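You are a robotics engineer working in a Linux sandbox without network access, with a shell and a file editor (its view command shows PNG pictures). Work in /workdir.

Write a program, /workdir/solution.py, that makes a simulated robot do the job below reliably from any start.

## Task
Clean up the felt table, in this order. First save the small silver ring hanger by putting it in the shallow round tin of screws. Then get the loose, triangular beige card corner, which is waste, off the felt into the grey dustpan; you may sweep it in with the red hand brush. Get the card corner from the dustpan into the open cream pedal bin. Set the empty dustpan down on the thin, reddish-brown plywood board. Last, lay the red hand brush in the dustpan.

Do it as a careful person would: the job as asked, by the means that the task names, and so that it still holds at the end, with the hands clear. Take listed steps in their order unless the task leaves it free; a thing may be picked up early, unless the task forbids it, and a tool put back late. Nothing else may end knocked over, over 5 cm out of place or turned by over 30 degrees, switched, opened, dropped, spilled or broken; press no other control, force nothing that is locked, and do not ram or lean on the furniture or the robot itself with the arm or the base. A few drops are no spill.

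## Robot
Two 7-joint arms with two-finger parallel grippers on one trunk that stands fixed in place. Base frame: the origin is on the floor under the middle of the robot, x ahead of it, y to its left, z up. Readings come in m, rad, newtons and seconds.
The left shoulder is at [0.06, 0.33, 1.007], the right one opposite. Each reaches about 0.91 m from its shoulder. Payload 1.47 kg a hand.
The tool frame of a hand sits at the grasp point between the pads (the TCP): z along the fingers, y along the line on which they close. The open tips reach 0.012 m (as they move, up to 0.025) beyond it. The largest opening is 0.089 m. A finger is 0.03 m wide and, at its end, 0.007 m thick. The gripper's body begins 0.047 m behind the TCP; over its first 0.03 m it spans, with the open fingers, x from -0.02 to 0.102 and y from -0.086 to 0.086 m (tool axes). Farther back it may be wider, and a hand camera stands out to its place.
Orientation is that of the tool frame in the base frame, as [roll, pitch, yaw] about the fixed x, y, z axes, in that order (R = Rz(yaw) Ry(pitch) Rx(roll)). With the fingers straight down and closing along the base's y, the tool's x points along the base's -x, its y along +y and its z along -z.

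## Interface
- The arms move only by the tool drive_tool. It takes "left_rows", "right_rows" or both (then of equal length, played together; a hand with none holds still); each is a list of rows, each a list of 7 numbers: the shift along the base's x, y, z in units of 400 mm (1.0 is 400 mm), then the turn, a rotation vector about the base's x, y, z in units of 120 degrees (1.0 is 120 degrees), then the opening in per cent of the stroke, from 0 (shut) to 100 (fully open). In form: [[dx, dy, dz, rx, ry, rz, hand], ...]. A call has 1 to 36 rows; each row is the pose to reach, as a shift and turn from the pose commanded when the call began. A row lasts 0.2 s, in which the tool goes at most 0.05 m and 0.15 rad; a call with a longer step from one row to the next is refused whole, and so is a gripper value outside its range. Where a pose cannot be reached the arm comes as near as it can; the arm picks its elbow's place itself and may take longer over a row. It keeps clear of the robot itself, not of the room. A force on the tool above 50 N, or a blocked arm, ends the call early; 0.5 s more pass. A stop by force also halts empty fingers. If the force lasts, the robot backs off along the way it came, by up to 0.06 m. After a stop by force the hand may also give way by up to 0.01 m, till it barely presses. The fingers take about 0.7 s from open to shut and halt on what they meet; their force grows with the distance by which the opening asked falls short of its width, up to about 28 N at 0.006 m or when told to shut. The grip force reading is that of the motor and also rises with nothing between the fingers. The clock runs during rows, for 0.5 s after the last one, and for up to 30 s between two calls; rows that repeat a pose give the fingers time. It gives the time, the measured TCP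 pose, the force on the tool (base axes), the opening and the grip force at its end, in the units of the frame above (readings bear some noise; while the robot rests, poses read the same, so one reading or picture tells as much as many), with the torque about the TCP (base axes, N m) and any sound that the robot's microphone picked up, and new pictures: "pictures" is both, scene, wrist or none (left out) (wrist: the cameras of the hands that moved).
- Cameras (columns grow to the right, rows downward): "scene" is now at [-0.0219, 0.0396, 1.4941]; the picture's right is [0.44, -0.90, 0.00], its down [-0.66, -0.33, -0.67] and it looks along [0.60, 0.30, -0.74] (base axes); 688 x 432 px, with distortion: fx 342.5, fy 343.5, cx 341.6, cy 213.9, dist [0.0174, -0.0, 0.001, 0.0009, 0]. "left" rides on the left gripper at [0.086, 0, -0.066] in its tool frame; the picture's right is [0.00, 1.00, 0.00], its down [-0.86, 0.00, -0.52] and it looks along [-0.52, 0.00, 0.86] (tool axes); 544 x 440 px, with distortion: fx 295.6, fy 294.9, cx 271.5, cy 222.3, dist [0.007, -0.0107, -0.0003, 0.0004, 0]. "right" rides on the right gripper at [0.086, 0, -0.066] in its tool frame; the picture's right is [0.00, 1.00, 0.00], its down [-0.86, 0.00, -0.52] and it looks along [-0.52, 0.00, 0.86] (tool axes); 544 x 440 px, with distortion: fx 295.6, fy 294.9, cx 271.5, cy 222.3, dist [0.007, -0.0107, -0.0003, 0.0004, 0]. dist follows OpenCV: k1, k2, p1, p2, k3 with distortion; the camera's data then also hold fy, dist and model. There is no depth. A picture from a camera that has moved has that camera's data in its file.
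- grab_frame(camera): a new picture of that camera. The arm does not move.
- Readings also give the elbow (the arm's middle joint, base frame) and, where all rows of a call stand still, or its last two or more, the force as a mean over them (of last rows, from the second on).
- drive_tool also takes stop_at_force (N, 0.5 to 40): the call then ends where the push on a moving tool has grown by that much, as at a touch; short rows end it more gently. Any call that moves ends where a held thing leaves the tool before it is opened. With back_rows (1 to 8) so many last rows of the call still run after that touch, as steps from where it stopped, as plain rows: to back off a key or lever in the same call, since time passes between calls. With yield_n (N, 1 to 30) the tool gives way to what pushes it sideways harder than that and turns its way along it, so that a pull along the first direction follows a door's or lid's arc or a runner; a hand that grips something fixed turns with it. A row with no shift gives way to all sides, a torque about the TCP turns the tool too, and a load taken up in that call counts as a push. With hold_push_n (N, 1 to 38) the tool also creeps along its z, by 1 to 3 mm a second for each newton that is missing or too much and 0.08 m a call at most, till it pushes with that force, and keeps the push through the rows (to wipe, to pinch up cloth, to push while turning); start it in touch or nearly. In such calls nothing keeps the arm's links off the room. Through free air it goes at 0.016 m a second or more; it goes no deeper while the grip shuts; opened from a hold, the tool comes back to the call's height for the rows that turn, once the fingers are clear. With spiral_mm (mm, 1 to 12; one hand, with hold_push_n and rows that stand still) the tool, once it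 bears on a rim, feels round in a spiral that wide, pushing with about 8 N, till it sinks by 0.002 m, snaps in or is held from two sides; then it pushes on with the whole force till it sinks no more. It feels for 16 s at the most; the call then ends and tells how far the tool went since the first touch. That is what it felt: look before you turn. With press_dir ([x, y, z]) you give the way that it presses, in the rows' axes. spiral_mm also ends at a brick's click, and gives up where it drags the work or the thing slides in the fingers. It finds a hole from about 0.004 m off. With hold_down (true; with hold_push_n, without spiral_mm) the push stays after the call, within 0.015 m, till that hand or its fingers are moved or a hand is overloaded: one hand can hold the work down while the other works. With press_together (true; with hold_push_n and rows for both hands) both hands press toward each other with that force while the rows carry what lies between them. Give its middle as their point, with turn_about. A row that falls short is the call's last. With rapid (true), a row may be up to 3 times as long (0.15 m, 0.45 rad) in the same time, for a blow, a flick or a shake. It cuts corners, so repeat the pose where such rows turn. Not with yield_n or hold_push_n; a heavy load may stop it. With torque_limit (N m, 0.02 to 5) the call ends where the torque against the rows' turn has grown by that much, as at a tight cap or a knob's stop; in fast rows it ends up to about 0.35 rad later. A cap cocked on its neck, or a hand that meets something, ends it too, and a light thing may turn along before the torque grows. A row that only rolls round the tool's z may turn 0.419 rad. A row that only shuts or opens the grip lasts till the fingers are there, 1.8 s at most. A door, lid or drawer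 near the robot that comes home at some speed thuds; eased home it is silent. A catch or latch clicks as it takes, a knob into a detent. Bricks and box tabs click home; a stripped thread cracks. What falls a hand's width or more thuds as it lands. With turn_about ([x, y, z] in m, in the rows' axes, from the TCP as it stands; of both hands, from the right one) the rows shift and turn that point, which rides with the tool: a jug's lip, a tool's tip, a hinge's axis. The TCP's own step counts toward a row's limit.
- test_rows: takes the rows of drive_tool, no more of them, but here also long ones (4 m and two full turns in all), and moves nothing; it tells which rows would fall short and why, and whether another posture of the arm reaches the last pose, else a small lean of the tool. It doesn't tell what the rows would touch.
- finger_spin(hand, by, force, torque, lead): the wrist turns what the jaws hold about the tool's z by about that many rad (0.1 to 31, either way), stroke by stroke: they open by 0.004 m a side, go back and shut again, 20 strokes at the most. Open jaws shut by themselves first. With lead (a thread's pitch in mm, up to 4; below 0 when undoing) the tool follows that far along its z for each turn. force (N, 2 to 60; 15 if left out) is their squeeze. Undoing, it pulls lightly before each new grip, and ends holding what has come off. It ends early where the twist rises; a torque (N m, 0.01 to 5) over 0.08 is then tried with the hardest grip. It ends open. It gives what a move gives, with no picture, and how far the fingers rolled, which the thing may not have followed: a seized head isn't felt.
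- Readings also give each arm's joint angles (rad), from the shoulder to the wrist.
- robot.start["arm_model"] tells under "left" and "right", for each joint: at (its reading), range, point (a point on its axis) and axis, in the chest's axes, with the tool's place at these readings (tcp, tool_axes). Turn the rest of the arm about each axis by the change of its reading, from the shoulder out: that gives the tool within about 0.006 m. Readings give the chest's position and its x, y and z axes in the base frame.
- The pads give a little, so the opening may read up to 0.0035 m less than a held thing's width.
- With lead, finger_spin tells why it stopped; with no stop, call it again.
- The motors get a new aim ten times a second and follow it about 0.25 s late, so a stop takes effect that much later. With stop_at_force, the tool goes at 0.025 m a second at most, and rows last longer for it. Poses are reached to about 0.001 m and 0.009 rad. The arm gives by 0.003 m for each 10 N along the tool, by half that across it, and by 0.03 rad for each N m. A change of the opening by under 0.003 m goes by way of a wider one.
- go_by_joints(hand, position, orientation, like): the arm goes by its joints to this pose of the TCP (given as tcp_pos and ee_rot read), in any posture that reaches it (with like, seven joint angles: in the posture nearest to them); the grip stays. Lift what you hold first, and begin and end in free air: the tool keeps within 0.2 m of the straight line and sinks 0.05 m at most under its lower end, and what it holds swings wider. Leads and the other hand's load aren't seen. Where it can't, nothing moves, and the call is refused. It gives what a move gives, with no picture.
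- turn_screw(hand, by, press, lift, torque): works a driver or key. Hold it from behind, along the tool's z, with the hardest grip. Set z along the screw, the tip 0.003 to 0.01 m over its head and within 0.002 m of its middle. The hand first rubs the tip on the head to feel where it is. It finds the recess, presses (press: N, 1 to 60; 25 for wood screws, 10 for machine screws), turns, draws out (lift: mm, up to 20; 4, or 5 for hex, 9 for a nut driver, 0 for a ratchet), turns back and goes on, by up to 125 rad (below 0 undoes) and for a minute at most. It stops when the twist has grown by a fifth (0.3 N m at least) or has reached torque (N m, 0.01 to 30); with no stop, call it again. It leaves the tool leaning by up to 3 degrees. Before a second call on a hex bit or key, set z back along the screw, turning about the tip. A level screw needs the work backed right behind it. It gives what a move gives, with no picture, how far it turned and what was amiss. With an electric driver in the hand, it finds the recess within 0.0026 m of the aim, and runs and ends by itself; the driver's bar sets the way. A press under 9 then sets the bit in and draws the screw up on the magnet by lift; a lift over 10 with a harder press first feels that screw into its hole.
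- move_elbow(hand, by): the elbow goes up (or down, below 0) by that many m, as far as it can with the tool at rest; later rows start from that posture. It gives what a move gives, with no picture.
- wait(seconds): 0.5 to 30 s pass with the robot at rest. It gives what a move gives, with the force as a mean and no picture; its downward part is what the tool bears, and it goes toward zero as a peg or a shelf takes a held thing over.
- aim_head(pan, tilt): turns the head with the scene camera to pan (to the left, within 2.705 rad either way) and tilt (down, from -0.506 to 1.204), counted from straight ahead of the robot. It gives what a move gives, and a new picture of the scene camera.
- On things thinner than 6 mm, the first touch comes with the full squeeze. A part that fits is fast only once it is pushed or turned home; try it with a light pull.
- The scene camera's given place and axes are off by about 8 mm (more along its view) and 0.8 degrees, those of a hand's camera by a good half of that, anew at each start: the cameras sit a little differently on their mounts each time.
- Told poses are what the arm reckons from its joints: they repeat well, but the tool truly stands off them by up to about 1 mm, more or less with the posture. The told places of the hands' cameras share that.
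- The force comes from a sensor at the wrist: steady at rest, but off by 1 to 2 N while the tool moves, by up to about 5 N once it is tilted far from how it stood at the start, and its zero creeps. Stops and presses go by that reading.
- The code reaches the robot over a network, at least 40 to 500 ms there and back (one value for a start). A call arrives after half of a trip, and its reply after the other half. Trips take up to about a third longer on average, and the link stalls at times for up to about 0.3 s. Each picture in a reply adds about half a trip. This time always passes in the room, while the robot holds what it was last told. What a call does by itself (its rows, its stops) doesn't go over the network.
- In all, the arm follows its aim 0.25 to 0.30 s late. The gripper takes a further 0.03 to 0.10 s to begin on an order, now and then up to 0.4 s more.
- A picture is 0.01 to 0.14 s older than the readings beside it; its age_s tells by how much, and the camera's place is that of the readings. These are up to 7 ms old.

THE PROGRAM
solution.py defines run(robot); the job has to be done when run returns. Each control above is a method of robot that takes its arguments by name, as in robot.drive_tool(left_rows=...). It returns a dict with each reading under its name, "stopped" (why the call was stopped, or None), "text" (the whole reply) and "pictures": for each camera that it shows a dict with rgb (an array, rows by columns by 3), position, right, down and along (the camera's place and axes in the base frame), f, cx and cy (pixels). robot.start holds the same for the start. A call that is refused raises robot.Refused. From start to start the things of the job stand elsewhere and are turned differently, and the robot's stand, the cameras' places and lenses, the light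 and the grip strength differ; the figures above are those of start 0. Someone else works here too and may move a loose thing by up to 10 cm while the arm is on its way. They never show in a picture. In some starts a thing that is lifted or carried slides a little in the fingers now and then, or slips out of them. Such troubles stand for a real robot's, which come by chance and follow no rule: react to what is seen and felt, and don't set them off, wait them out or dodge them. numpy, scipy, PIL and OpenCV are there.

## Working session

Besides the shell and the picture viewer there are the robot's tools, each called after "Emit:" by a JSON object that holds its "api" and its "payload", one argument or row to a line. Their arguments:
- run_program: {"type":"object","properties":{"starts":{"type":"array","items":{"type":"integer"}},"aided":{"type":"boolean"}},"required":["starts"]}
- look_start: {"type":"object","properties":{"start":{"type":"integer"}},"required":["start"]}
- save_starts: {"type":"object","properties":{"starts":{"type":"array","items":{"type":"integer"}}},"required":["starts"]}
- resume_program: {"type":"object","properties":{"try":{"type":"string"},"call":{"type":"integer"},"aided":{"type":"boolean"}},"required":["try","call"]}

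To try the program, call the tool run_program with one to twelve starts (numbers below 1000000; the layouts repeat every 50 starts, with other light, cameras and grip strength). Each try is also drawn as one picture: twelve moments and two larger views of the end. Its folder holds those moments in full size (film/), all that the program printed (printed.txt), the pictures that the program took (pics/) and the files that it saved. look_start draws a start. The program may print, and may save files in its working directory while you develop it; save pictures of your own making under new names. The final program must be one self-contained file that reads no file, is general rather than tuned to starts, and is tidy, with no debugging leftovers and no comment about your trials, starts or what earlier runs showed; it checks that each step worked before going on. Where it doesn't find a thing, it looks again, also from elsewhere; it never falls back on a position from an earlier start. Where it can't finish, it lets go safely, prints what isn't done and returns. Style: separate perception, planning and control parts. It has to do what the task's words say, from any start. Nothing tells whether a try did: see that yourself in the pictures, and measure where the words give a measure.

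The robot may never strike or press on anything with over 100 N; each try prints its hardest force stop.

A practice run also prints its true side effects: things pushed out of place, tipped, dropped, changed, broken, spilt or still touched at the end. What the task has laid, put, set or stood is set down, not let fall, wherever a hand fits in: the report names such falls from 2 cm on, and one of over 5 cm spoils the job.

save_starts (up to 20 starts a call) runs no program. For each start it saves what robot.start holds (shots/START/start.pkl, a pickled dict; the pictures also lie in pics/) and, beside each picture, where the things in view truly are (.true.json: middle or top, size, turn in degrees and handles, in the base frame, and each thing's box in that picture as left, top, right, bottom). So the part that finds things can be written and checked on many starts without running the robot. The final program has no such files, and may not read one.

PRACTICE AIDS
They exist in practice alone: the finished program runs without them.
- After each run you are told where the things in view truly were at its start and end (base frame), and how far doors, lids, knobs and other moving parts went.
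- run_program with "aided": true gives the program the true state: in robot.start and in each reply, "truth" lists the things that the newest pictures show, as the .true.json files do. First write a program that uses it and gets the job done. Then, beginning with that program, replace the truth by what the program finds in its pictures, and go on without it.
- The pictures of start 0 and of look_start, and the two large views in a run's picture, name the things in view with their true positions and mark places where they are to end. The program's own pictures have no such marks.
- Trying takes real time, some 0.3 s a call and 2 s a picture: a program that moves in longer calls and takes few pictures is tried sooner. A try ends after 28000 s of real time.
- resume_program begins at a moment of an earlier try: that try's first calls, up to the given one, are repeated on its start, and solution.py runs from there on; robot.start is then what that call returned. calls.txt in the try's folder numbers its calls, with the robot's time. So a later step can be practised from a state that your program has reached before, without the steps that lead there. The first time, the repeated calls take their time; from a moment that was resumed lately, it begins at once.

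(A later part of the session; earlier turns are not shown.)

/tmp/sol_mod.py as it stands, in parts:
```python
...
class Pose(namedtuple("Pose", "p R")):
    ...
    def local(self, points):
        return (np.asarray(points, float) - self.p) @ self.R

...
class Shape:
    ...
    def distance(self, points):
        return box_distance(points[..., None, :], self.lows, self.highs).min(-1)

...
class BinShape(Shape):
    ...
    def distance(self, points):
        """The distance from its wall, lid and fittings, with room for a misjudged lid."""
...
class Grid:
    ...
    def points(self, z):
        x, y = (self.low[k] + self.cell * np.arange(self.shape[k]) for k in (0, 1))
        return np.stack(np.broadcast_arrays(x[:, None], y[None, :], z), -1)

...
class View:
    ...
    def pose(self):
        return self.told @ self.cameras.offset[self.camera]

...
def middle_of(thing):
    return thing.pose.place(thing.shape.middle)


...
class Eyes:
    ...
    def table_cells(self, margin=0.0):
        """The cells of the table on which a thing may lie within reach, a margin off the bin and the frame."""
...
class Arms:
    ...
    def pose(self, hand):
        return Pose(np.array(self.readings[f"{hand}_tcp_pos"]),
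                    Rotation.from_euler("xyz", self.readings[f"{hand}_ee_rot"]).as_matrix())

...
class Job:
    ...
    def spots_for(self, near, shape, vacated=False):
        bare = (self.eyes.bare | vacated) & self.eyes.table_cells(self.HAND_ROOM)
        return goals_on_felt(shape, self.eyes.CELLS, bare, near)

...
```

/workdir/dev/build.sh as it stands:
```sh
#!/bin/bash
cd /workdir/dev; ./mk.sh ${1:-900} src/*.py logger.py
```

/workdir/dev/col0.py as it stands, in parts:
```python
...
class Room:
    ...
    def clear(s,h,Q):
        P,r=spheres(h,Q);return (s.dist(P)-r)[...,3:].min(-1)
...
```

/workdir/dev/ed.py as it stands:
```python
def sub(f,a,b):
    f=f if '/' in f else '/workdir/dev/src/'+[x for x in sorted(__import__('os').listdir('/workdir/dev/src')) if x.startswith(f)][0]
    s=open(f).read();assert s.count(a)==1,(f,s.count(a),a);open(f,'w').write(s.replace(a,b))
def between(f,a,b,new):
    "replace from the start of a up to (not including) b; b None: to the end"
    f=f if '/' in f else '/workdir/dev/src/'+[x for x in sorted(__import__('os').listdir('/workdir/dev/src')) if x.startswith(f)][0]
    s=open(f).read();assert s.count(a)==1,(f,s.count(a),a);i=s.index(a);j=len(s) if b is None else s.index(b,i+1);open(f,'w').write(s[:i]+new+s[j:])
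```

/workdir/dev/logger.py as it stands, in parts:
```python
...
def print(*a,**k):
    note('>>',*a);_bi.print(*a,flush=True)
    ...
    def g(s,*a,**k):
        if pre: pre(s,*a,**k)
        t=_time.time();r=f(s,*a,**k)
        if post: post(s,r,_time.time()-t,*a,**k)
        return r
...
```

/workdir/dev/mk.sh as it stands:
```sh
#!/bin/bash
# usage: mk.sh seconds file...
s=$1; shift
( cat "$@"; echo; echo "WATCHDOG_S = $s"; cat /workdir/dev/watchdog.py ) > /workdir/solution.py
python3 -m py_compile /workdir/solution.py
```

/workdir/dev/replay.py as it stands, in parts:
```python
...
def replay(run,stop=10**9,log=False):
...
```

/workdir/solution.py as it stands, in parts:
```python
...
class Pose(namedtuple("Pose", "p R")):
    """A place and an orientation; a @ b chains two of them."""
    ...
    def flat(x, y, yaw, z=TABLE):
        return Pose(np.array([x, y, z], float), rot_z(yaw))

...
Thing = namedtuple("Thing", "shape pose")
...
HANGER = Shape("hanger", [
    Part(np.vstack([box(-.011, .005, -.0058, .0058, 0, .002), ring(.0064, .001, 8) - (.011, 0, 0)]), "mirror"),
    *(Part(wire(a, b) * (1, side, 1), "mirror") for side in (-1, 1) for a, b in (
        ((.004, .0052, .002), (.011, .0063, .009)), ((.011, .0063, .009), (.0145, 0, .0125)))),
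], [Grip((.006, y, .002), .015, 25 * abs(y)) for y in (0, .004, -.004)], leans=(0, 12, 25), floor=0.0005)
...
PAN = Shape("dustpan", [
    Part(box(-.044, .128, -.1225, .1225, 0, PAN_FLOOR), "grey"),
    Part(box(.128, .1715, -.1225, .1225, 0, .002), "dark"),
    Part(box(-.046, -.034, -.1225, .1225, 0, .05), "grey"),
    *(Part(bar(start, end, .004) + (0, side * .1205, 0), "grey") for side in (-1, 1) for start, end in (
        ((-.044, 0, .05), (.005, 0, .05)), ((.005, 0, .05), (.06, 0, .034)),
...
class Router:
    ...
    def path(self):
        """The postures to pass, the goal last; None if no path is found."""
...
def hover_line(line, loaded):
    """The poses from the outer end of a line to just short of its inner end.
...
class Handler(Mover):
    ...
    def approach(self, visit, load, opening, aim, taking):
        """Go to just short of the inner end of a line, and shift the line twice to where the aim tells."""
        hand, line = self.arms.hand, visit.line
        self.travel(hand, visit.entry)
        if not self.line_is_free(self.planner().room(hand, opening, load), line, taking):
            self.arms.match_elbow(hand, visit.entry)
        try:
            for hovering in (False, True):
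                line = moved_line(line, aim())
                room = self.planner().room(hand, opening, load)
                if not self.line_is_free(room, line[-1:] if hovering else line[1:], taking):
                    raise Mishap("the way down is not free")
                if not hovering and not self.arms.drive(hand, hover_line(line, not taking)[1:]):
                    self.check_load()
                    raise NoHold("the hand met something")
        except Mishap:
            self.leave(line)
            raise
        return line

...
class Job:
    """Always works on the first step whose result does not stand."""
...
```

```bash
cd /workdir; cat > /tmp/e4.py <<'E'
import sys;sys.path.insert(0,'/workdir/dev')
from ed import *
sub('60','''hover_line(line, not taking)[1:]):''','''hover_line(line, not taking)[1:], stop_at_force=8):''')
E
python3 /tmp/e4.py; dev/build.sh 1200; cat >> solution.py <<'E'
_sv=Job.survey
def _survey(s):
    _sv(s);s.eyes.things['dustpan']=Thing(PAN,Pose.flat(0.42,0.138,-np.pi/2));s.eyes.things['hanger']=Thing(HANGER,Pose.flat(0.539,0.23,0));s.eyes.doubted.clear()
Job.survey=_survey
E
sed -n '24,34p' runs/031_start108/calls.txt | cut -c1-150
```

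```text
24 60.3 s go_by_joints
25 60.4 s grab_frame
26 62.2 s drive_tool
27 62.3 s grab_frame
28 63.8 s drive_tool
29 64.8 s drive_tool
30 66.3 s drive_tool
31 67.4 s drive_tool
32 68.7 s go_by_joints
33 70.1 s go_by_joints
34 71.4 s go_by_joints
```

Emit:
{"api": "resume_program", "payload": {
  "try": "031_start108",
  "call": 31,
  "aided": true
}}

```text
start 108: the program ran to its end; ended at 144 s after 74 calls; force stops 0; side effects: none; picture: runs/033_start108/film.png
truly, at the start (base frame, m): picture hanger middle [0.539, 0.23, 0.807], turned 0.0 degrees; screw tin middle [0.52, -0.109, 0.807], turned -123.0 degrees; card corner middle [0.389, -0.264, 0.813], turned -59.0 degrees; dustpan middle [0.42, 0.138, 0.832], turned -90.0 degrees; pedal bin middle [0.363, 0.488, 0.972], turned -97.0 degrees; plywood backing board middle [0.825, 0.294, 0.802], turned 112.0 degrees; hand brush middle [0.689, 0.647, 0.839], turned 3.0 degrees; pedal bin lid middle [0.51, 0.469, 1.274], turned to 94.0 degrees (shut 0.0, open 94.0)
truly, at the end (base frame, m): picture hanger middle [0.539, 0.23, 0.807], turned 0.0 degrees; screw tin middle [0.52, -0.109, 0.807], turned -123.0 degrees; card corner middle [0.389, -0.264, 0.813], turned -59.0 degrees; dustpan middle [0.513, 0.164, 0.832], turned -92.0 degrees; pedal bin middle [0.363, 0.488, 0.972], turned -97.0 degrees; plywood backing board middle [0.825, 0.294, 0.802], turned 112.0 degrees; hand brush middle [0.689, 0.647, 0.839], turned 3.0 degrees; pedal bin lid middle [0.51, 0.469, 1.274], turned to 94.0 degrees (shut 0.0, open 94.0)
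truly, parts that move: pedal bin lid turns from 0 (shut) to 94 (open) degrees: 94 at the start, 94 to 94 on the way, 94 at the end; pedal turns from 0 (shut) to 6 (open) degrees: -0 at the start, -0 to -0 on the way, -0 at the end
Trying again: the fingers did not get hold of the hanger.
relay hanger direct 12.0 None 0s
Trying again: no hand can take the hanger to the tin.
relay hanger direct 12.0 None 0s
Trying again: no hand can take the hanger to the tin.
relay hanger direct 12.0 None 0s
Trying again: no hand can take the hanger to the tin.
relay hanger direct 12.0 None 0s
Trying again: no hand can take the hanger to the tin.
relay hanger direct 12.0 None 0s
Trying again: no hand can take the hanger to the tin.
relay hanger direct 12.0 None 0s
Trying again: no hand can take the hanger to the tin.
relay hanger direct 12.0 None 0s
Trying again: no hand can take the hanger to the tin.
relay hanger direct 12.0 None 0s
Trying again: no hand can take the hanger to the tin.
relay hanger direct 12.0 None 0s
Trying again: no hand can take the hanger to the tin.
relay hanger direct 12.0 None 0s
Trying again: no hand can take the hanger to the tin.
relay hanger direct 12.0 None 0s
Trying again: no hand can take the hanger to the tin.
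relay hanger direct 12.0 None 0s
Trying again: no hand can take the hanger to the tin.
relay hanger direct 12.0 None 0s
Trying again: no hand can take the hanger to the tin.
relay hanger direct 12.0 None 0s
Trying again: no hand can take the hanger to the tin.
relay hanger direct 12.0 None 0s
Trying again: no hand can take the hanger to the tin.
relay hanger direct 12.0 None 0s
Trying again: no hand can take the hanger to the tin.
relay hanger direct 12.0 None 0s
Stopping: no hand can take the hanger to the tin, and too much has gone wrong.
Not done: put the hanger in the screw tin.
Not done: get the card corner into the dustpan.
Not done: get the card corner from the dustpan into the bin.
Not done: set the dustpan down on the board.
Not done: lay the brush in the dustpan.
```

```bash
cd /workdir; grep -v go_by runs/033_start108/log.txt | sed -n '22,50p' | cut -c1-200; cat > dev/troom.py <<'E'
import sys;sys.path.insert(0,'/workdir/dev')
import replay as R
from common import *
s0=R.src
R.src=lambda: s0()+'''
_sv=Job.survey
def _survey(s):
    _sv(s);s.eyes.things['dustpan']=Thing(PAN,Pose.flat(0.42,0.138,-np.pi/2));s.eyes.things['hanger']=Thing(HANGER,Pose.flat(0.539,0.23,0));s.eyes.doubted.clear()
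Job.survey=_survey
'''
S,job=R.replay('033_start108',stop=int(sys.argv[1]))
E=job.eyes;pan=E.things['dustpan'];P=E.CELLS.points(0.83)
vac=S.PAN.distance(pan.pose.local(P))<0.05;tc=E.table_cells(0.1)
for r in range(3,48):
    print(''.join('P' if vac[r,c] else '.' if E.bare[r,c] and tc[r,c] else '#' if E.seen[r,c] else ' ' for c in range(100,25,-1)))
sp=job.spots_for(S.middle_of(pan),S.PAN,vac);print(len(sp),[(g.pose.p[:2].round(2).tolist(),round(np.degrees(g.pose.yaw))) for g in sp[:12]])
E
OMP_NUM_THREADS=1 timeout 300 python3 dev/troom.py 45 | tail -48
```

```text
 10   90.1 drive l p[ 0.408 -0.029  1.1  ] w0.0297 g0 F[0.1 0.2 0.3] 
 14    0.0 grab_ left
  find hanger 3/0
 15   98.3 drive l p[0.548 0.233 0.866] w0.0297 g0 F[0.2 0.1 0.1] 
 16    0.0 grab_ left
  find hanger 1/0
 17   99.8 drive l p[0.548 0.233 0.865] w0.0297 g0 F[0.  0.2 0.1] STOP stopped in row 2 (left hand): the force on the tool changed by as much as was asked; the commanded pose now li
 18  100.8 drive l p[0.548 0.233 0.865] w0.0297 g0 F[0.  0.2 0.2] STOP stopped in row 2 (left hand): the force on the tool changed by as much as was asked; the commanded pose now li
 19  102.3 drive l p[0.546 0.234 0.941] w0.0297 g0 F[ 0.  -0.2 -0.1] 
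  vantage [0.538 0.23  0.807] 0.45 left 0.1s
 20  104.2 drive l p[0.546 0.234 0.941] w0.0888 g0 F[0.  0.  0.2] 
 23    0.0 grab_ left
  find dustpan 2/-0
>> Trying again: the fingers did not get hold of the hanger.
  transfer None 0.0s
  transfer None 0.0s
  transfer None 0.0s
>> relay hanger direct 12.0 None 0s
  transfer None 0.0s
  vantage [0.539 0.229 0.807] 0.45 left 0.1s
 24  108.8 drive l p[0.53  0.204 1.164] w0.0888 g0 F[-0.1  0.4  0.1] 
 26    0.0 grab_ left
>> Trying again: no hand can take the hanger to the tin.
  transfer None 0.0s
  transfer None 0.0s
  transfer None 0.0s
>> relay hanger direct 12.0 None 0s
  transfer None 0.0s
  vantage [0.539 0.229 0.807] 0.45 left 0.1s
Trying again: no hand can take the hanger to the tin.
stopped at (45, 'drive_tool')
############      ###      ##############################                  
############       ##      #################################               
##########        ####     #################################               
##########        ###.     ######################.......####               
##########        ####.   ..................................               
##########          ###. .........................#.........               
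#########            ###.........................##.........               
########              ##.....................................              
######                ##.....................................              
####                  ###.........PPPPPPP.....................             
##                    ###...PPPPPPPPPPPPPP..........   ........            
#                     ###..PPPPPPPPPPPPPPPP.........    ........           
                    #####..PPPPPPPPPPPPPPPP.........     ........          
                    ####...PPPPPPPPPPPPPPPP.........    ..........         
                   #####...PPPPPPPPPPPPPPPP......... .............#        
        ##        #####PPPPPPPPPPPPPPPPPPPP.......................###      
       ######    #####PPPPPPPPPPPPPPPPPPPPP.    ..................####     
       ###.##########PPPPPPPPPPPPPPPPPPPPPP     .................######    
       ###..########.PPPPPPPPPPPPPPPPPPPPPP      .................#######  
      ####...........PPPPPPPPPPPPPPPPPPPPPP.     ................######### 
      ####............PPPPPPPPPPPPPPPPPPPPP.     .................#########
       ###.............PPP..PPPPPPPPPPPPPPP.......................#########
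         #..................PPPPPPPPPPPPPPP......................##########
           ........#........PPPPPPPPPPPPPPP...........###........##########
            .......####.....PPPPPPPPPPPPPPP...........####.......##########
            ......#######...PPPPPPPPPPPPPP..............####......#########
            ......##########.PPPPPPPPPPPP....##..#.......####.....#########
           ......#############..............###..#############...##########
          ......#################...........###..##############..##########
         #......####  #############........###...##############..##########
        ##......####    ##############......##...##########.###...#########
       ###.....#####      ############......#.#############.###...#########
       ###.....####         #########.......###############.###..##########
      ####....####           ########......################..##...#########
      ####....###              #####......#################..##...#########
       ###...###               #####......#################...##...########
        ##...##               ######....#.#################...##...######  
         #...#                #####..#.####################...##...#####   
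           ...               ######...#############...######...#...###     
                            ######...##############...#######..##..##      
                           #######...##########.###...############.        
                          ########...###########.##...##########           
                         ########....#############...#########             
                         ..######.################.########                
                            ############################                   
3 [([0.46, 0.12], 0), ([0.46, 0.12], 30), ([0.46, 0.12], 180)]
```

```bash
cd /workdir && ls dev/src && wc -l dev/src/*.py && cat dev/build.sh && cat dev/troom.py
```

```text
00_head.py
10_arm.py
20_things.py
30_view.py
35_fit.py
40_eyes.py
50_plan.py
55_goals.py
60_control.py
70_job.py
   136 dev/src/00_head.py
   150 dev/src/10_arm.py
   158 dev/src/20_things.py
   273 dev/src/30_view.py
   355 dev/src/35_fit.py
   209 dev/src/40_eyes.py
   442 dev/src/50_plan.py
    98 dev/src/55_goals.py
   312 dev/src/60_control.py
   278 dev/src/70_job.py
  2411 total
#!/bin/bash
cd /workdir/dev; ./mk.sh ${1:-900} src/*.py logger.py
import sys;sys.path.insert(0,'/workdir/dev')
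import replay as R
from common import *
s0=R.src
R.src=lambda: s0()+'''
_sv=Job.survey
def _survey(s):
    _sv(s);s.eyes.things['dustpan']=Thing(PAN,Pose.flat(0.42,0.138,-np.pi/2));s.eyes.things['hanger']=Thing(HANGER,Pose.flat(0.539,0.23,0));s.eyes.doubted.clear()
Job.survey=_survey
'''
S,job=R.replay('033_start108',stop=int(sys.argv[1]))
E=job.eyes;pan=E.things['dustpan'];P=E.CELLS.points(0.83)
vac=S.PAN.distance(pan.pose.local(P))<0.05;tc=E.table_cells(0.1)
for r in range(3,48):
    print(''.join('P' if vac[r,c] else '.' if E.bare[r,c] and tc[r,c] else '#' if E.seen[r,c] else ' ' for c in range(100,25,-1)))
sp=job.spots_for(S.middle_of(pan),S.PAN,vac);print(len(sp),[(g.pose.p[:2].round(2).tolist(),round(np.degrees(g.pose.yaw))) for g in sp[:12]])
```

```bash
cd /workdir && cat dev/src/7*.py | head -520
```

```text
# ======================================================================================
# The job
# ======================================================================================

# touch: the force at which the thing counts as set down; 0 where it is let go in a vessel.
Step = namedtuple("Step", "name target goals touch words")
STEPS = [
    Step("hanger", "tin", goals_in_tin, 0, "put the hanger in the screw tin"),
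    Step("card", "dustpan", card_goals_in_pan, 3, "get the card corner into the dustpan"),
    Step("card", "bin", goals_in_bin, 0, "get the card corner from the dustpan into the bin"),
    Step("dustpan", "board", goals_on_board, 6, "set the dustpan down on the board"),
    Step("brush", "dustpan", brush_goals_in_pan, 6, "lay the brush in the dustpan"),
]
VESSEL = {step.name: step.target for step in STEPS if not step.touch}


def lies_on(thing, base):
    """Whether the card or the brush lies in the dustpan, or the dustpan's body on the board."""
    if thing.shape is PAN:
        foot = thing.pose.place(box(*PAN_BODY.T.ravel(), 0, 0))
        return all(covers(base, -BOARD_HALF - 0.015, BOARD_HALF + 0.015, point) for point in foot)
    if thing.shape.name == "card":
        return covers(base, PAN_BODY[0] + 0.015, PAN_BODY[1] - 0.015, middle_of(thing))
    head = thing.pose.place(thing.shape.parts[-1].points)
    return (covers(base, (-0.03, -0.09), (0.125, 0.09), middle_of(thing))
            and all(covers(base, PAN_BODY[0] - 0.015, PAN_BODY[1] + 0.015, point) for point in head))


class Job:
    """Always works on the first step whose result does not stand."""

    MISHAPS = 18
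    LOOKS = 14
    RELAY_ABOVE = 4.0
    HAND_ROOM = 0.1

    def __init__(self, robot):
        self.arms = Arms(robot)
        self.eyes = Eyes(self.arms)
        self.handler = Handler(self.arms, self.eyes)
        self.taken_from, self.mishaps = {}, 0
        self.stowed, self.set_down = set(), set()

    def survey(self):
        """Find the things with the head; the arm that hides the bin's lid is then swung aside for it."""
        eyes = self.eyes
        views = eyes.start_views()
        for angle in (-0.45, 0.2, 0.85):
            views.append(eyes.from_head(0.6 * heading(angle) + TABLE * UP))
        eyes.find_all(views)
        place = eyes.whereabouts("bin")[0]
        with suppress(Mishap):
            self.handler.use("left" if place[1] > 0 else "right")
            self.handler.rest(self.arms.hand, SWUNG_ACROSS)
        eyes.find_all(views + [eyes.from_head(place + BIN_HEIGHT * UP)])
        if "bin" not in eyes.things:
            raise Trouble("the bin is not in sight")
        eyes.lid_seen = True

    def may_be_stowed(self, name):
        if name not in VESSEL or name not in self.taken_from:
            return False
        middle, reach = self.eyes.whereabouts(name)
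        return norm(self.eyes.things[VESSEL[name]].pose.p - middle) < reach

    def views_of(self, name):
        """Ever new pictures of where a thing may be, the likeliest places first."""
        eyes, cells = self.eyes, self.eyes.CELLS.points(TABLE)
        middle, reach = eyes.whereabouts(name)
        radius = STANCES[name][0].radius
        if self.arms.hand:
            yield eyes.from_hand(self.arms.hand)
        yield eyes.from_head(middle)
        if self.arms.load and self.arms.load.shape.radius > 0.1:
            self.park()
        if self.may_be_stowed(name):
            vessel = eyes.things[VESSEL[name]]
            yield self.handler.view_from_above(vessel.pose.p + 0.02 * UP, 0.2 + vessel.shape.highs[0, 2])
        unseen = eyes.table_cells() & (norm(cells - middle) < reach - radius)
        for _ in range(2 if name in self.set_down and self.may_be_stowed(name) else self.LOOKS):
            if not unseen.any():
                return
            blind = unseen & eyes.blind_spots()
            likely = cells[blind if blind.any() else unseen]
            nearest = likely[norm(likely - middle).argmin()]
            spot = likely[norm(likely - nearest) < 0.14].mean(0)
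            unseen &= norm(cells - nearest) > 0.06
            view = self.handler.view_from_above(spot, np.clip(12 * radius, 0.26, 0.48))
            if view:
                yield view
                unseen &= ~eyes.shows(view, 25 * radius, eyes.others(name))

    def search(self, name):
        """Look for a thing about its last place; True if it is seen there or in its vessel."""
        views = []
        for view in filter(None, self.views_of(name)):
            views = views[-1:] + [view]
            self.eyes.review([view], but=name)
            if name in VESSEL and name not in self.taken_from:
                self.locate("dustpan")
            inside = self.may_be_stowed(name) and self.eyes.sees_inside(VESSEL[name], view)
            if not (inside and name in self.set_down) and self.eyes.find(name, views):
                return True
            if inside:
                self.stow(name)
                return True
        return False

    def stow(self, name):
        self.stowed.add(name)
        del self.eyes.things[name]

    def locate(self, name):
        """Make sure where a thing is. One let go in its vessel and not seen outside counts as inside."""
        if name in self.stowed or self.eyes.knows(name) or name in self.eyes.things and self.search(name):
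            return
        if name in self.set_down and self.may_be_stowed(name):
            self.stow(name)
            return
        if self.make_room(name, 0.06) and self.search(name):
            return
        self.eyes.doubted[name] = self.eyes.ANYWHERE
        if not self.search(name):
            raise Trouble(f"the {name} is not to be found")

    def stands(self, step):
        """Whether the result of a step stands, as far as is known."""
        things, name = self.eyes.things, step.name
        if name in self.stowed or not step.touch or not {name, step.target} <= things.keys():
            return name in self.stowed
        return name in self.set_down | {"card"} and lies_on(things[name], things[step.target])

    def next_step(self):
        for step in STEPS:
            if not self.arms.load:
                self.locate(step.name)
            if not self.arms.load and step.name not in self.stowed:
                self.locate(step.target)
            if not self.stands(step):
                return step
        return None

    def spots_for(self, near, shape, vacated=False):
        bare = (self.eyes.bare | vacated) & self.eyes.table_cells(self.HAND_ROOM)
        return goals_on_felt(shape, self.eyes.CELLS, bare, near)

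    def look_round(self, point):
        """See from well above whether anything near a point has moved."""
        view = self.handler.view_from_above(point, 0.45)
        if view:
            self.eyes.review([view])

    def make_room(self, name, gap):
        """Move the dustpan aside if it is within a gap of a small thing on the felt; True if that is done."""
        thing, pan = self.eyes.things.get(name), self.eyes.things.get("dustpan")
        if self.arms.load or not (name in VESSEL and thing and pan) or thing.pose.p[2] > TABLE:
            return False
        column = middle_of(thing) + np.outer((0, 0.05), UP)
        if PAN.distance(pan.pose.local(column)).min() > gap:
            return False
        vacated = PAN.distance(pan.pose.local(self.eyes.CELLS.points(TABLE + 0.03))) < 0.05
        spots = [spot for spot in self.spots_for(middle_of(pan), PAN, vacated)
                 if PAN.distance(spot.pose.local(column)).min() > 0.09]
        plan = self.handler.planner().transfer(pan, lambda shape: spots)
        if plan:
            self.take(plan)
            self.handler.put([plan.goal], 3)
            self.locate("dustpan")
        return bool(plan)

    def take(self, plan):
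        name = plan.shape.name
        if name in VESSEL:
            self.set_down.discard(name)
        self.handler.take(plan)
        self.set_down.discard(name)
        self.taken_from[name] = self.eyes.things[name]

    def park(self):
        """Set the load down where it was taken or, if that is a tight place, rather on bare felt."""
        held = self.arms.carried()[0]
        before = self.taken_from[held.shape.name]
        roomy = self.eyes.table_cells(1.5 * self.HAND_ROOM)[self.eyes.CELLS.index(middle_of(before))]
        goals = [Goal(before.pose, -1.0 if roomy else 2.0)] * (before.shape is held.shape)
        self.handler.put(by_cost(goals + self.spots_for(middle_of(held), held.shape)), 3)

    def fetch(self, step):
        """Pick up the thing of a step; where no one grasp will do, first move it to a better place."""
        thing, planner = self.eyes.things[step.name], self.handler.planner()
        goals = partial(step.goals, self.eyes.things[step.target])
        spots = partial(self.spots_for, middle_of(thing))
        plan = planner.transfer(thing, goals)
        cost = plan.cost if plan else 3 * self.RELAY_ABOVE
        relay = cost > self.RELAY_ABOVE and step.target != "bin" and planner.relay(thing, goals, spots, cost)
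        if not (relay or plan) and self.make_room(step.name, 0.08):
            return
        try:
            if not (relay or plan):
                raise NoHold(f"no hand can take the {step.name} to the {step.target}")
            self.take(relay or plan)
        except NoHold:
            self.look_round(middle_of(thing))
            raise
        if relay:
            self.handler.put([relay.goal], 3)

    def work_on(self, step):
        """Bring a step one move nearer to its end."""
        load = self.arms.load
        if not load:
            if not self.make_room(step.name, 0.035):
                self.fetch(step)
        elif load.shape.name != step.name:
            self.park()
        elif not self.eyes.knows(step.target):
            self.locate(step.target)
        else:
            try:
                self.handler.put(step.goals(self.eyes.things[step.target], load.shape), step.touch, step.target)
                self.set_down.add(step.name)
            except OutOfReach:
                self.park()
                raise

    def stand_back(self):
        """Draw the working arm in, and take a last look."""
        with suppress(Mishap):
            self.handler.rest(self.arms.hand)
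        self.eyes.review([self.eyes.from_head(self.eyes.things["board"].pose.p)])

    def recover(self, mishap):
        """Count a mishap; after a knock, see whether the bin still stands where it did."""
        self.mishaps += self.MISHAPS / 3 if isinstance(mishap, Knock) else 1
        if self.mishaps >= self.MISHAPS:
            raise Trouble(f"{mishap}, and too much has gone wrong")
        print(f"Trying again: {mishap}.")
        if isinstance(mishap, Knock):
            self.eyes.review([self.eyes.from_head(middle_of(self.eyes.things["bin"]))])

    def do(self):
        self.survey()
        checked = False
        for _ in range(4 * self.MISHAPS):
            try:
                step = self.next_step()
                if step:
                    checked = False
                    self.work_on(step)
                elif checked:
                    return
                else:
                    self.stand_back()
                    checked = True
            except Mishap as mishap:
                self.recover(mishap)
        raise Trouble("the results do not last")

    def give_up(self):
        """Set down whatever is held, and tell what is left to do."""
        for set_down in (self.park, self.park, self.handler.put_straight_down):
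            with suppress(Exception):
                if self.arms.load:
                    set_down()
        for step in STEPS:
            if not self.stands(step):
                print(f"Not done: {step.words}.")


def run(robot):
    job = Job(robot)
    try:
        job.do()
        print("The table is cleaned up.")
    except Exception as trouble:  # Whatever it is, nothing may be left hanging in the fingers.
        print(f"Stopping: {trouble}.")
        job.give_up()
```

```bash
cd /workdir && cat dev/src/55_goals.py && cat dev/src/00_head.py && cat dev/src/20_things.py
```

```text
# ======================================================================================
# Planning: where things are to go
# ======================================================================================

def by_cost(goals):
    return sorted(goals, key=lambda goal: goal.cost)


def tilted_goals(shape, middles, tilts, tilt_cost):
    """Goals that bring the middle of a thing to given points, at any turn and some tilt."""
    goals = []
    for (middle, cost), tilt in product(middles, np.radians(tilts)):
        for toward, yaw in product(turns(8), turns(6)) if tilt else product([0], turns(12)):
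            axes = rot_z(toward) @ rot_y(tilt) @ rot_z(yaw - toward)
            place = middle + 0.5 * shape.radius * np.sin(tilt) * UP - axes @ shape.middle
            goals.append(Goal(Pose(place, axes), cost + tilt_cost * tilt ** 2))
    return by_cost(goals)


def goals_in_tin(tin, shape):
    """Poses of the hanger just above the screws."""
    return tilted_goals(shape, [(tin.pose.place((0, 0, 0.0125 + shape.middle[2])), 0)], (0, 15, 30, 42), 4.0)


def goals_in_bin(bin_, shape):
    """Poses of the card in the bin's mouth, on the side away from the lid."""
    spots = [(0, -0.025, -0.03, 0), (0, -0.03, 0.015, 0.5)]
    middles = [(bin_.pose.place((x, y, BIN_HEIGHT + z)), cost) for x, y, z, cost in spots]
    return tilted_goals(shape, middles, (0, 25, 50, 70), 0.5)


def card_goals_in_pan(pan, shape):
    spots = [(0.05, 0, 0), (0.075, 0, 0.3), (0.06, 0.04, 0.4), (0.06, -0.04, 0.4)]
    middles = [(pan.pose.place((x, y, PAN_FLOOR + shape.middle[2])), cost) for x, y, cost in spots]
    return tilted_goals(shape, middles, (0,), 0)


def goals_on_board(board, shape):
    """Poses of the dustpan with its whole body on the board, the nearer to the middle the better."""
    goals = []
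    body = box(*PAN_BODY.T.ravel(), 0, 0)
    for yaw in turns(24):
        spread = (body @ rot_z(yaw).T)[:, :2]
        low, high = -BOARD_HALF - spread.min(0) + 0.008, BOARD_HALF - spread.max(0) - 0.008
        if (low > high + 0.002).any():
            continue
        inset = np.minimum(0.012, (high - low) / 2)
        ideal = np.clip(0, low + inset, high - inset)
        places = [np.clip(ideal + step, low, high) for step in [0, *ring(0.035, 0, 6)[:, :2]]]
        for place in np.unique(np.round(places, 3), axis=0):
            pose = Pose.flat(*place, yaw, BOARD_TOP)
            overhang = max(0, (abs(pose.place(shape.corners)[:, :2]) - BOARD_HALF).max())
            edge = np.minimum(place - low, high - place).min()
            goals.append(Goal(board.pose @ pose, 12 * norm(place) + 8 * overhang + 40 * max(0, 0.012 - edge)))
    return by_cost(goals)


@lru_cache(maxsize=None)
def brush_places(shape):
    """Poses in the pan's frame with the brush's head on the floor, clear of the walls and the handle."""
    points = np.vstack([np.linspace(part.points[:, None], part.points[None], 31).reshape(-1, 3)
                        for part in shape.parts])
    points = np.unique(np.round(points / 0.004) * 0.004, axis=0)
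    goals = []
    for yaw in turns(24):
        turned, head = (p @ rot_z(yaw).T + PAN_FLOOR * UP for p in (points, shape.parts[2].points))
        fitting = []
        for x, y in product(np.arange(0.02, 0.111, 0.015), np.arange(-0.06, 0.061, 0.015)):
            place = (x, y, 0) - rot_z(yaw) @ (shape.middle * [1, 1, 0])
            low, high = (head + place).min(0), (head + place).max(0)
            room = min(low[0] + 0.034, 0.16 - high[0], low[1] + 0.1185, 0.1185 - high[1])
            if room > 0.009:
                cost = 12 * np.hypot(x - 0.04, y) + 50 * max(0, 0.02 - room) + 10 * max(0, high[0] - 0.128)
                fitting.append(Goal(Pose.flat(*place[:2], yaw, PAN_FLOOR), cost))
        clear = (goal for goal in by_cost(fitting) if box_distance(
            (turned + goal.pose.p * [1, 1, 0])[:, None], PAN.lows[2:], PAN.highs[2:]).min() > 0.003)
        goals += islice(clear, 2)
    return by_cost(goals)


def brush_goals_in_pan(pan, shape):
    return [Goal(pan.pose @ goal.pose, goal.cost) for goal in brush_places(shape)]


def goals_on_felt(shape, grid, bare, near):
    """Places for a thing with bare felt all round it, the nearer to a point the better."""
    goals, half = [], int(shape.radius / grid.cell) + 5
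    for yaw in turns(12):
        plan = np.zeros((2 * half + 1,) * 2, np.uint8)
        paint(plan, ((shape.corners - shape.middle) @ rot_z(yaw).T)[:, 1::-1] / grid.cell + half, 1)
        plan = grow(plan, 2)
        fits = correlate(bare.astype(np.float32), plan) > plan.sum() - 0.5
        for middle in grid.points(TABLE)[::3, ::3][fits[::3, ::3]]:
            pose = Pose(middle - rot_z(yaw) @ (shape.middle * [1, 1, 0]), rot_z(yaw))
            goals.append(Goal(pose, 2 * norm((middle - near)[:2])))
    return by_cost(goals)
"""Clean up the felt table.

The hanger goes into the screw tin, the card corner into the dustpan and from there into the
pedal bin, the dustpan onto the plywood board, and the brush into the dustpan.

Parts: geometry, models of the robot and the things, perception, planning, control, the job.
All lengths are in metres and all angles in radians, in the robot's base frame.
"""
from collections import namedtuple
from contextlib import suppress
from functools import cached_property, lru_cache, partial
from itertools import islice, product

import cv2
import numpy as np
from scipy.optimize import least_squares
from scipy.spatial.transform import Rotation

TABLE = 0.80
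UP = np.array([0.0, 0.0, 1.0])
HANDS = ("left", "right")


class Trouble(Exception):
    """A step that cannot be done as planned."""


# ======================================================================================
# Geometry
# ======================================================================================

def turn(angle, i, j):
    """Rotation matrices that turn axis i toward axis j."""
    angle = np.asarray(angle, float)
    out = np.zeros(angle.shape + (3, 3))
    out[..., i, i] = out[..., j, j] = np.cos(angle)
    out[..., j, i] = np.sin(angle)
    out[..., i, j] = -out[..., j, i]
    out[..., 3 - i - j, 3 - i - j] = 1.0
    return out


def rot_x(angle):
    return turn(angle, 1, 2)


def rot_y(angle):
    return turn(angle, 2, 0)


def rot_z(angle):
    return turn(angle, 0, 1)


def wrap(angle):
    return (angle + np.pi) % (2 * np.pi) - np.pi


def norm(v):
    return np.linalg.norm(v, axis=-1)


def unit(v):
    v = np.asarray(v, float)
    return v / norm(v)[..., None]


def heading(angle):
    return np.array([np.cos(angle), np.sin(angle), 0.0])


def bearing(v):
    return np.arctan2(v[1], v[0])


class Pose(namedtuple("Pose", "p R")):
    """A place and an orientation; a @ b chains two of them."""

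    @staticmethod
    def flat(x, y, yaw, z=TABLE):
        return Pose(np.array([x, y, z], float), rot_z(yaw))

    def __matmul__(self, other):
        return Pose(self.p + self.R @ other.p, self.R @ other.R)

    def inverse(self):
        return Pose(-self.p @ self.R, self.R.T)

    def place(self, points):
        return np.asarray(points, float) @ self.R.T + self.p

    def local(self, points):
        return (np.asarray(points, float) - self.p) @ self.R

    def shifted(self, by):
        return Pose(self.p + by, self.R)

    def raised(self, by):
        return self.shifted(by * UP)

    def turn_to(self, other):
        return Rotation.from_matrix(other.R @ self.R.T).as_rotvec()

    def toward(self, other, share):
        spin = Rotation.from_rotvec(self.turn_to(other) * share).as_matrix()
        return Pose(self.p + (other.p - self.p) * share, spin @ self.R)

    @property
    def yaw(self):
        return bearing(self.R[:, 0])


def line_of_poses(start, end, step, turn_step):
    """Evenly spaced poses after start, up to and including end."""
    count = int(max(norm(end.p - start.p) / step, norm(start.turn_to(end)) / turn_step)) + 1
    return [start.toward(end, k / count) for k in range(1, count + 1)]


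def box(x0, x1, y0, y1, z0, z1):
    return np.array([(x, y, z) for x in (x0, x1) for y in (y0, y1) for z in (z0, z1)])


def turns(count):
    return np.linspace(0, 2 * np.pi, count, endpoint=False)


def ring(radius, z, count=28):
    a = turns(count)
    return np.stack([radius * np.cos(a), radius * np.sin(a), np.full(count, z)], 1)


def box_distance(points, low, high):
    """Signed distance of points from an axis-aligned box."""
    d = np.maximum(low - points, points - high)
    return norm(np.maximum(d, 0)) + np.minimum(d.max(-1), 0)


# ======================================================================================
# Models of the things
# ======================================================================================

Part = namedtuple("Part", "points colour")
Grip = namedtuple("Grip", "point width cost rolls", defaults=[(0,)])
Thing = namedtuple("Thing", "shape pose")
Wall = namedtuple("Wall", "normal offset")
Load = namedtuple("Load", "shape pose")


class Shape:
    """A thing as it rests on a level surface: its convex parts and the places to take it by.

    At a grip the jaws shut along the thing's y, or rolled about its x by one of the grip's rolls.
    The fingers may lean along its x by any of the leans. Rolls and leans are given in degrees.
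    The fingertips stay above the floor, a height in the thing's frame. A thing that is too large
    to be known by its outline in a close picture has lines: chains of points along its plainest edges.
    """

    def __init__(self, name, parts, grips=(), leans=(0,), floor=0.001, lines=(), upright=Pose.flat(0, 0, 0, 0)):
        self.name, self.parts, self.grips, self.leans, self.floor = name, parts, grips, leans, floor
        self.upright = upright
        self.edges = np.array([pair for line in lines for pair in zip(line, line[1:])])
        self.lows = np.array([part.points.min(0) for part in parts])
        self.highs = np.array([part.points.max(0) for part in parts])
        self.corners = np.vstack([part.points for part in parts])
        self.middle = (self.lows.min(0) + self.highs.max(0)) / 2
        self.radius = norm(self.corners - self.middle).max()

    def distance(self, points):
        return box_distance(points[..., None, :], self.lows, self.highs).min(-1)

    @cached_property
    def skin(self):
        """Points spread over the thing, the outermost ones first."""
        cloud = np.vstack([np.linspace(part.points[:, None], part.points[None], 7).reshape(-1, 3)
                           for part in self.parts])
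        gap = norm(cloud - self.middle)
        chosen = []
        while gap.max() > min(0.03, 0.6 * self.radius) or not chosen:
            chosen.append(cloud[gap.argmax()])
            to_new = norm(cloud - chosen[-1])
            gap = np.minimum(gap, to_new) if len(chosen) > 1 else to_new
        return np.array(chosen)

    def tipped(self, by, grips):
        """The same thing resting on another side."""
        floor = (self.corners @ by.T)[:, 2].min()
        moved = Pose(-floor * UP, by)
        parts = [Part(moved.place(part.points), part.colour) for part in self.parts]
        grips = [grip._replace(point=moved.place(grip.point)) for grip in grips]
        return Shape(self.name, parts, grips, self.leans, upright=moved)


def bar(start, end, width):
    """A bar along x; each of its ends is (x, lowest z, highest z)."""
    return np.array([(x, y, z) for x, *heights in (start, end)
                     for y in (-width / 2, width / 2) for z in heights])


def drum(bottom, top):
    """A round body; its bottom and its top are each (radius, z)."""
    return np.vstack([ring(*bottom), ring(*top)])


def wire(a, b):
    return np.vstack([box(-.001, .001, -.001, .001, -.001, .001) + end for end in (a, b)])


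HANGER = Shape("hanger", [
    Part(np.vstack([box(-.011, .005, -.0058, .0058, 0, .002), ring(.0064, .001, 8) - (.011, 0, 0)]), "mirror"),
    *(Part(wire(a, b) * (1, side, 1), "mirror") for side in (-1, 1) for a, b in (
        ((.004, .0052, .002), (.011, .0063, .009)), ((.011, .0063, .009), (.0145, 0, .0125)))),
], [Grip((.006, y, .002), .015, 25 * abs(y)) for y in (0, .004, -.004)], leans=(0, 12, 25), floor=0.0005)

TIN_RADIUS = 0.041
TIN = Shape("tin", [Part(drum((TIN_RADIUS, 0), (TIN_RADIUS, .014)), "steel")])


def wedge(bottom, top):
    return np.array([(x, y, z) for x, y in ((-.038, 0), (.038, 0), (0, .038)) for z in (bottom, top)])


CARD = Shape("card", [Part(wedge(0, .026), "card or shade"), Part(wedge(.026, .027), "card")],
             [Grip((0, .019, .012), .038, 0)], leans=(0, 15, -15, 30))
FALLEN_CARDS = [Shape("card", [Part(wedge(0, .027), "card")], leans=CARD.leans).tipped(by, [Grip(point, .027, 0)])
                for by, point in ((rot_x(np.pi / 2), (0, .012, .0135)),
                                  (rot_x(np.pi / 2) @ rot_z(-0.75 * np.pi), (0, .016, .0135)))]

PAN_FLOOR = 0.003
PAN_BODY = np.array([(-.046, -.1225), (.1715, .1225)])
PAN = Shape("dustpan", [
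    Part(box(-.044, .128, -.1225, .1225, 0, PAN_FLOOR), "grey"),
    Part(box(.128, .1715, -.1225, .1225, 0, .002), "dark"),
    Part(box(-.046, -.034, -.1225, .1225, 0, .05), "grey"),
    *(Part(bar(start, end, .004) + (0, side * .1205, 0), "grey") for side in (-1, 1) for start, end in (
        ((-.044, 0, .05), (.005, 0, .05)), ((.005, 0, .05), (.06, 0, .034)),
        ((.06, 0, .034), (.16, 0, .006)))),
    Part(bar((-.044, .033, .051), (-.1715, .047, .064), .024), "grey"),
], [Grip((.03, side * .1205, .026), .004, 0) for side in (-1, 1)],
    leans=(0, 15, -15, 30, -30, 45, -45), floor=PAN_FLOOR + 0.003, lines=[
    *(np.array([(-.044, 0, .05), (.005, 0, .05), (.06, 0, .034), (.11, 0, .02), (.16, 0, .006)]) + (0, y, 0)
      for y in (-.121, .121)),
    *(np.linspace((x, -.12, z), (x, .12, z), 5) for x, z in ((-.045, .05), (.128, .003), (.1715, .001))),
    *(np.linspace((-.05, y, .047), (-.16, y, .06), 3) for y in (-.012, .012))])

HANDLE_GRIPS = [Grip((x, 0, z), .023, cost, (0, 15, -15, 30, -30, 62, -62, 72, -72)) for x, z, cost in (
    (-.04, .061, .3), (-.08, .063, .9), (-.118, .066, 1.8))]


def head_grips(z, width, rolls=(0,)):
    return [Grip((x, 0, z), width, cost, rolls) for x, cost in ((.035, 0), (.075, .2), (.105, .6), (.125, 1.0))]


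BRUSH = Shape("brush", [
    Part(box(-.017, .138, -.017, .017, .046, .063), "red"),
    Part(bar((.005, .049, .069), (-.135, .057, .076), .022), "red"),
    Part(box(-.012, .14, -.018, .018, 0, .046), "bristle"),
], head_grips(.056, .035, (0, 12, -12, 22, -22, 30, -30)) + HANDLE_GRIPS, leans=(0, 15, -15, 30, -30, 45, 58, 70))
FALLEN_BRUSHES = [
    *(BRUSH.tipped(rot_x(side * np.pi / 2), head_grips(.0315, .06) + HANDLE_GRIPS) for side in (1, -1)),
    BRUSH.tipped(rot_x(np.pi) @ rot_y(-0.05), head_grips(.035, .03) + HANDLE_GRIPS)]

BOARD_HALF = np.array([.195, .145])
BOARD_TOP = 0.004
BOARD = Shape("board", [Part(box(-.195, .195, -.145, .145, 0, BOARD_TOP), "wood")])

BIN_RADIUS, BIN_HEIGHT, LID_MIDDLE = 0.125, 0.345, np.array([0, .143, .474])


class BinShape(Shape):
    """The open bin: its y axis points to the upright lid."""

    def distance(self, points):
        """The distance from its wall, lid and fittings, with room for a misjudged lid."""
        share = np.clip(points[..., 2] / BIN_HEIGHT, 0, 1)
        wall = np.hypot(norm(points[..., :2]) - (.112 + .006 * share), points[..., 2] - share * BIN_HEIGHT)
        from_lid = points - LID_MIDDLE
        lid = np.hypot(np.maximum(norm(from_lid[..., ::2]) - BIN_RADIUS, 0), from_lid[..., 1])
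        fittings = box_distance(points[..., None, :], self.lows[3:], self.highs[3:]) - (.022, .018, .005)
        return np.minimum.reduce([wall - .011, lid - .022, fittings.min(-1)])


BIN = BinShape("bin", [
    Part(drum((.119, .022), (.12, .34)), "cream"),
    Part(drum((BIN_RADIUS, .34), (BIN_RADIUS, BIN_HEIGHT)), "dark"),
    Part(drum((.123, -.008), (.123, .008)) @ rot_x(np.radians(86)).T + LID_MIDDLE, "cream"),
    Part(box(-.028, .028, .121, .138, .328, .35), "dark"),
    Part(box(-.024, .024, .148, .16, .598, .616), "dark"),
    Part(box(-.04, .04, -.18, -.11, .01, .046), "dark"),
], lines=[np.resize(ring(.121, BIN_HEIGHT), (29, 3))])

FRAME_LEAN = 0.13

STANCES = {"hanger": [HANGER], "tin": [TIN], "card": [CARD, *FALLEN_CARDS], "dustpan": [PAN],
           "brush": [BRUSH, *FALLEN_BRUSHES], "board": [BOARD], "bin": [BIN]}
```

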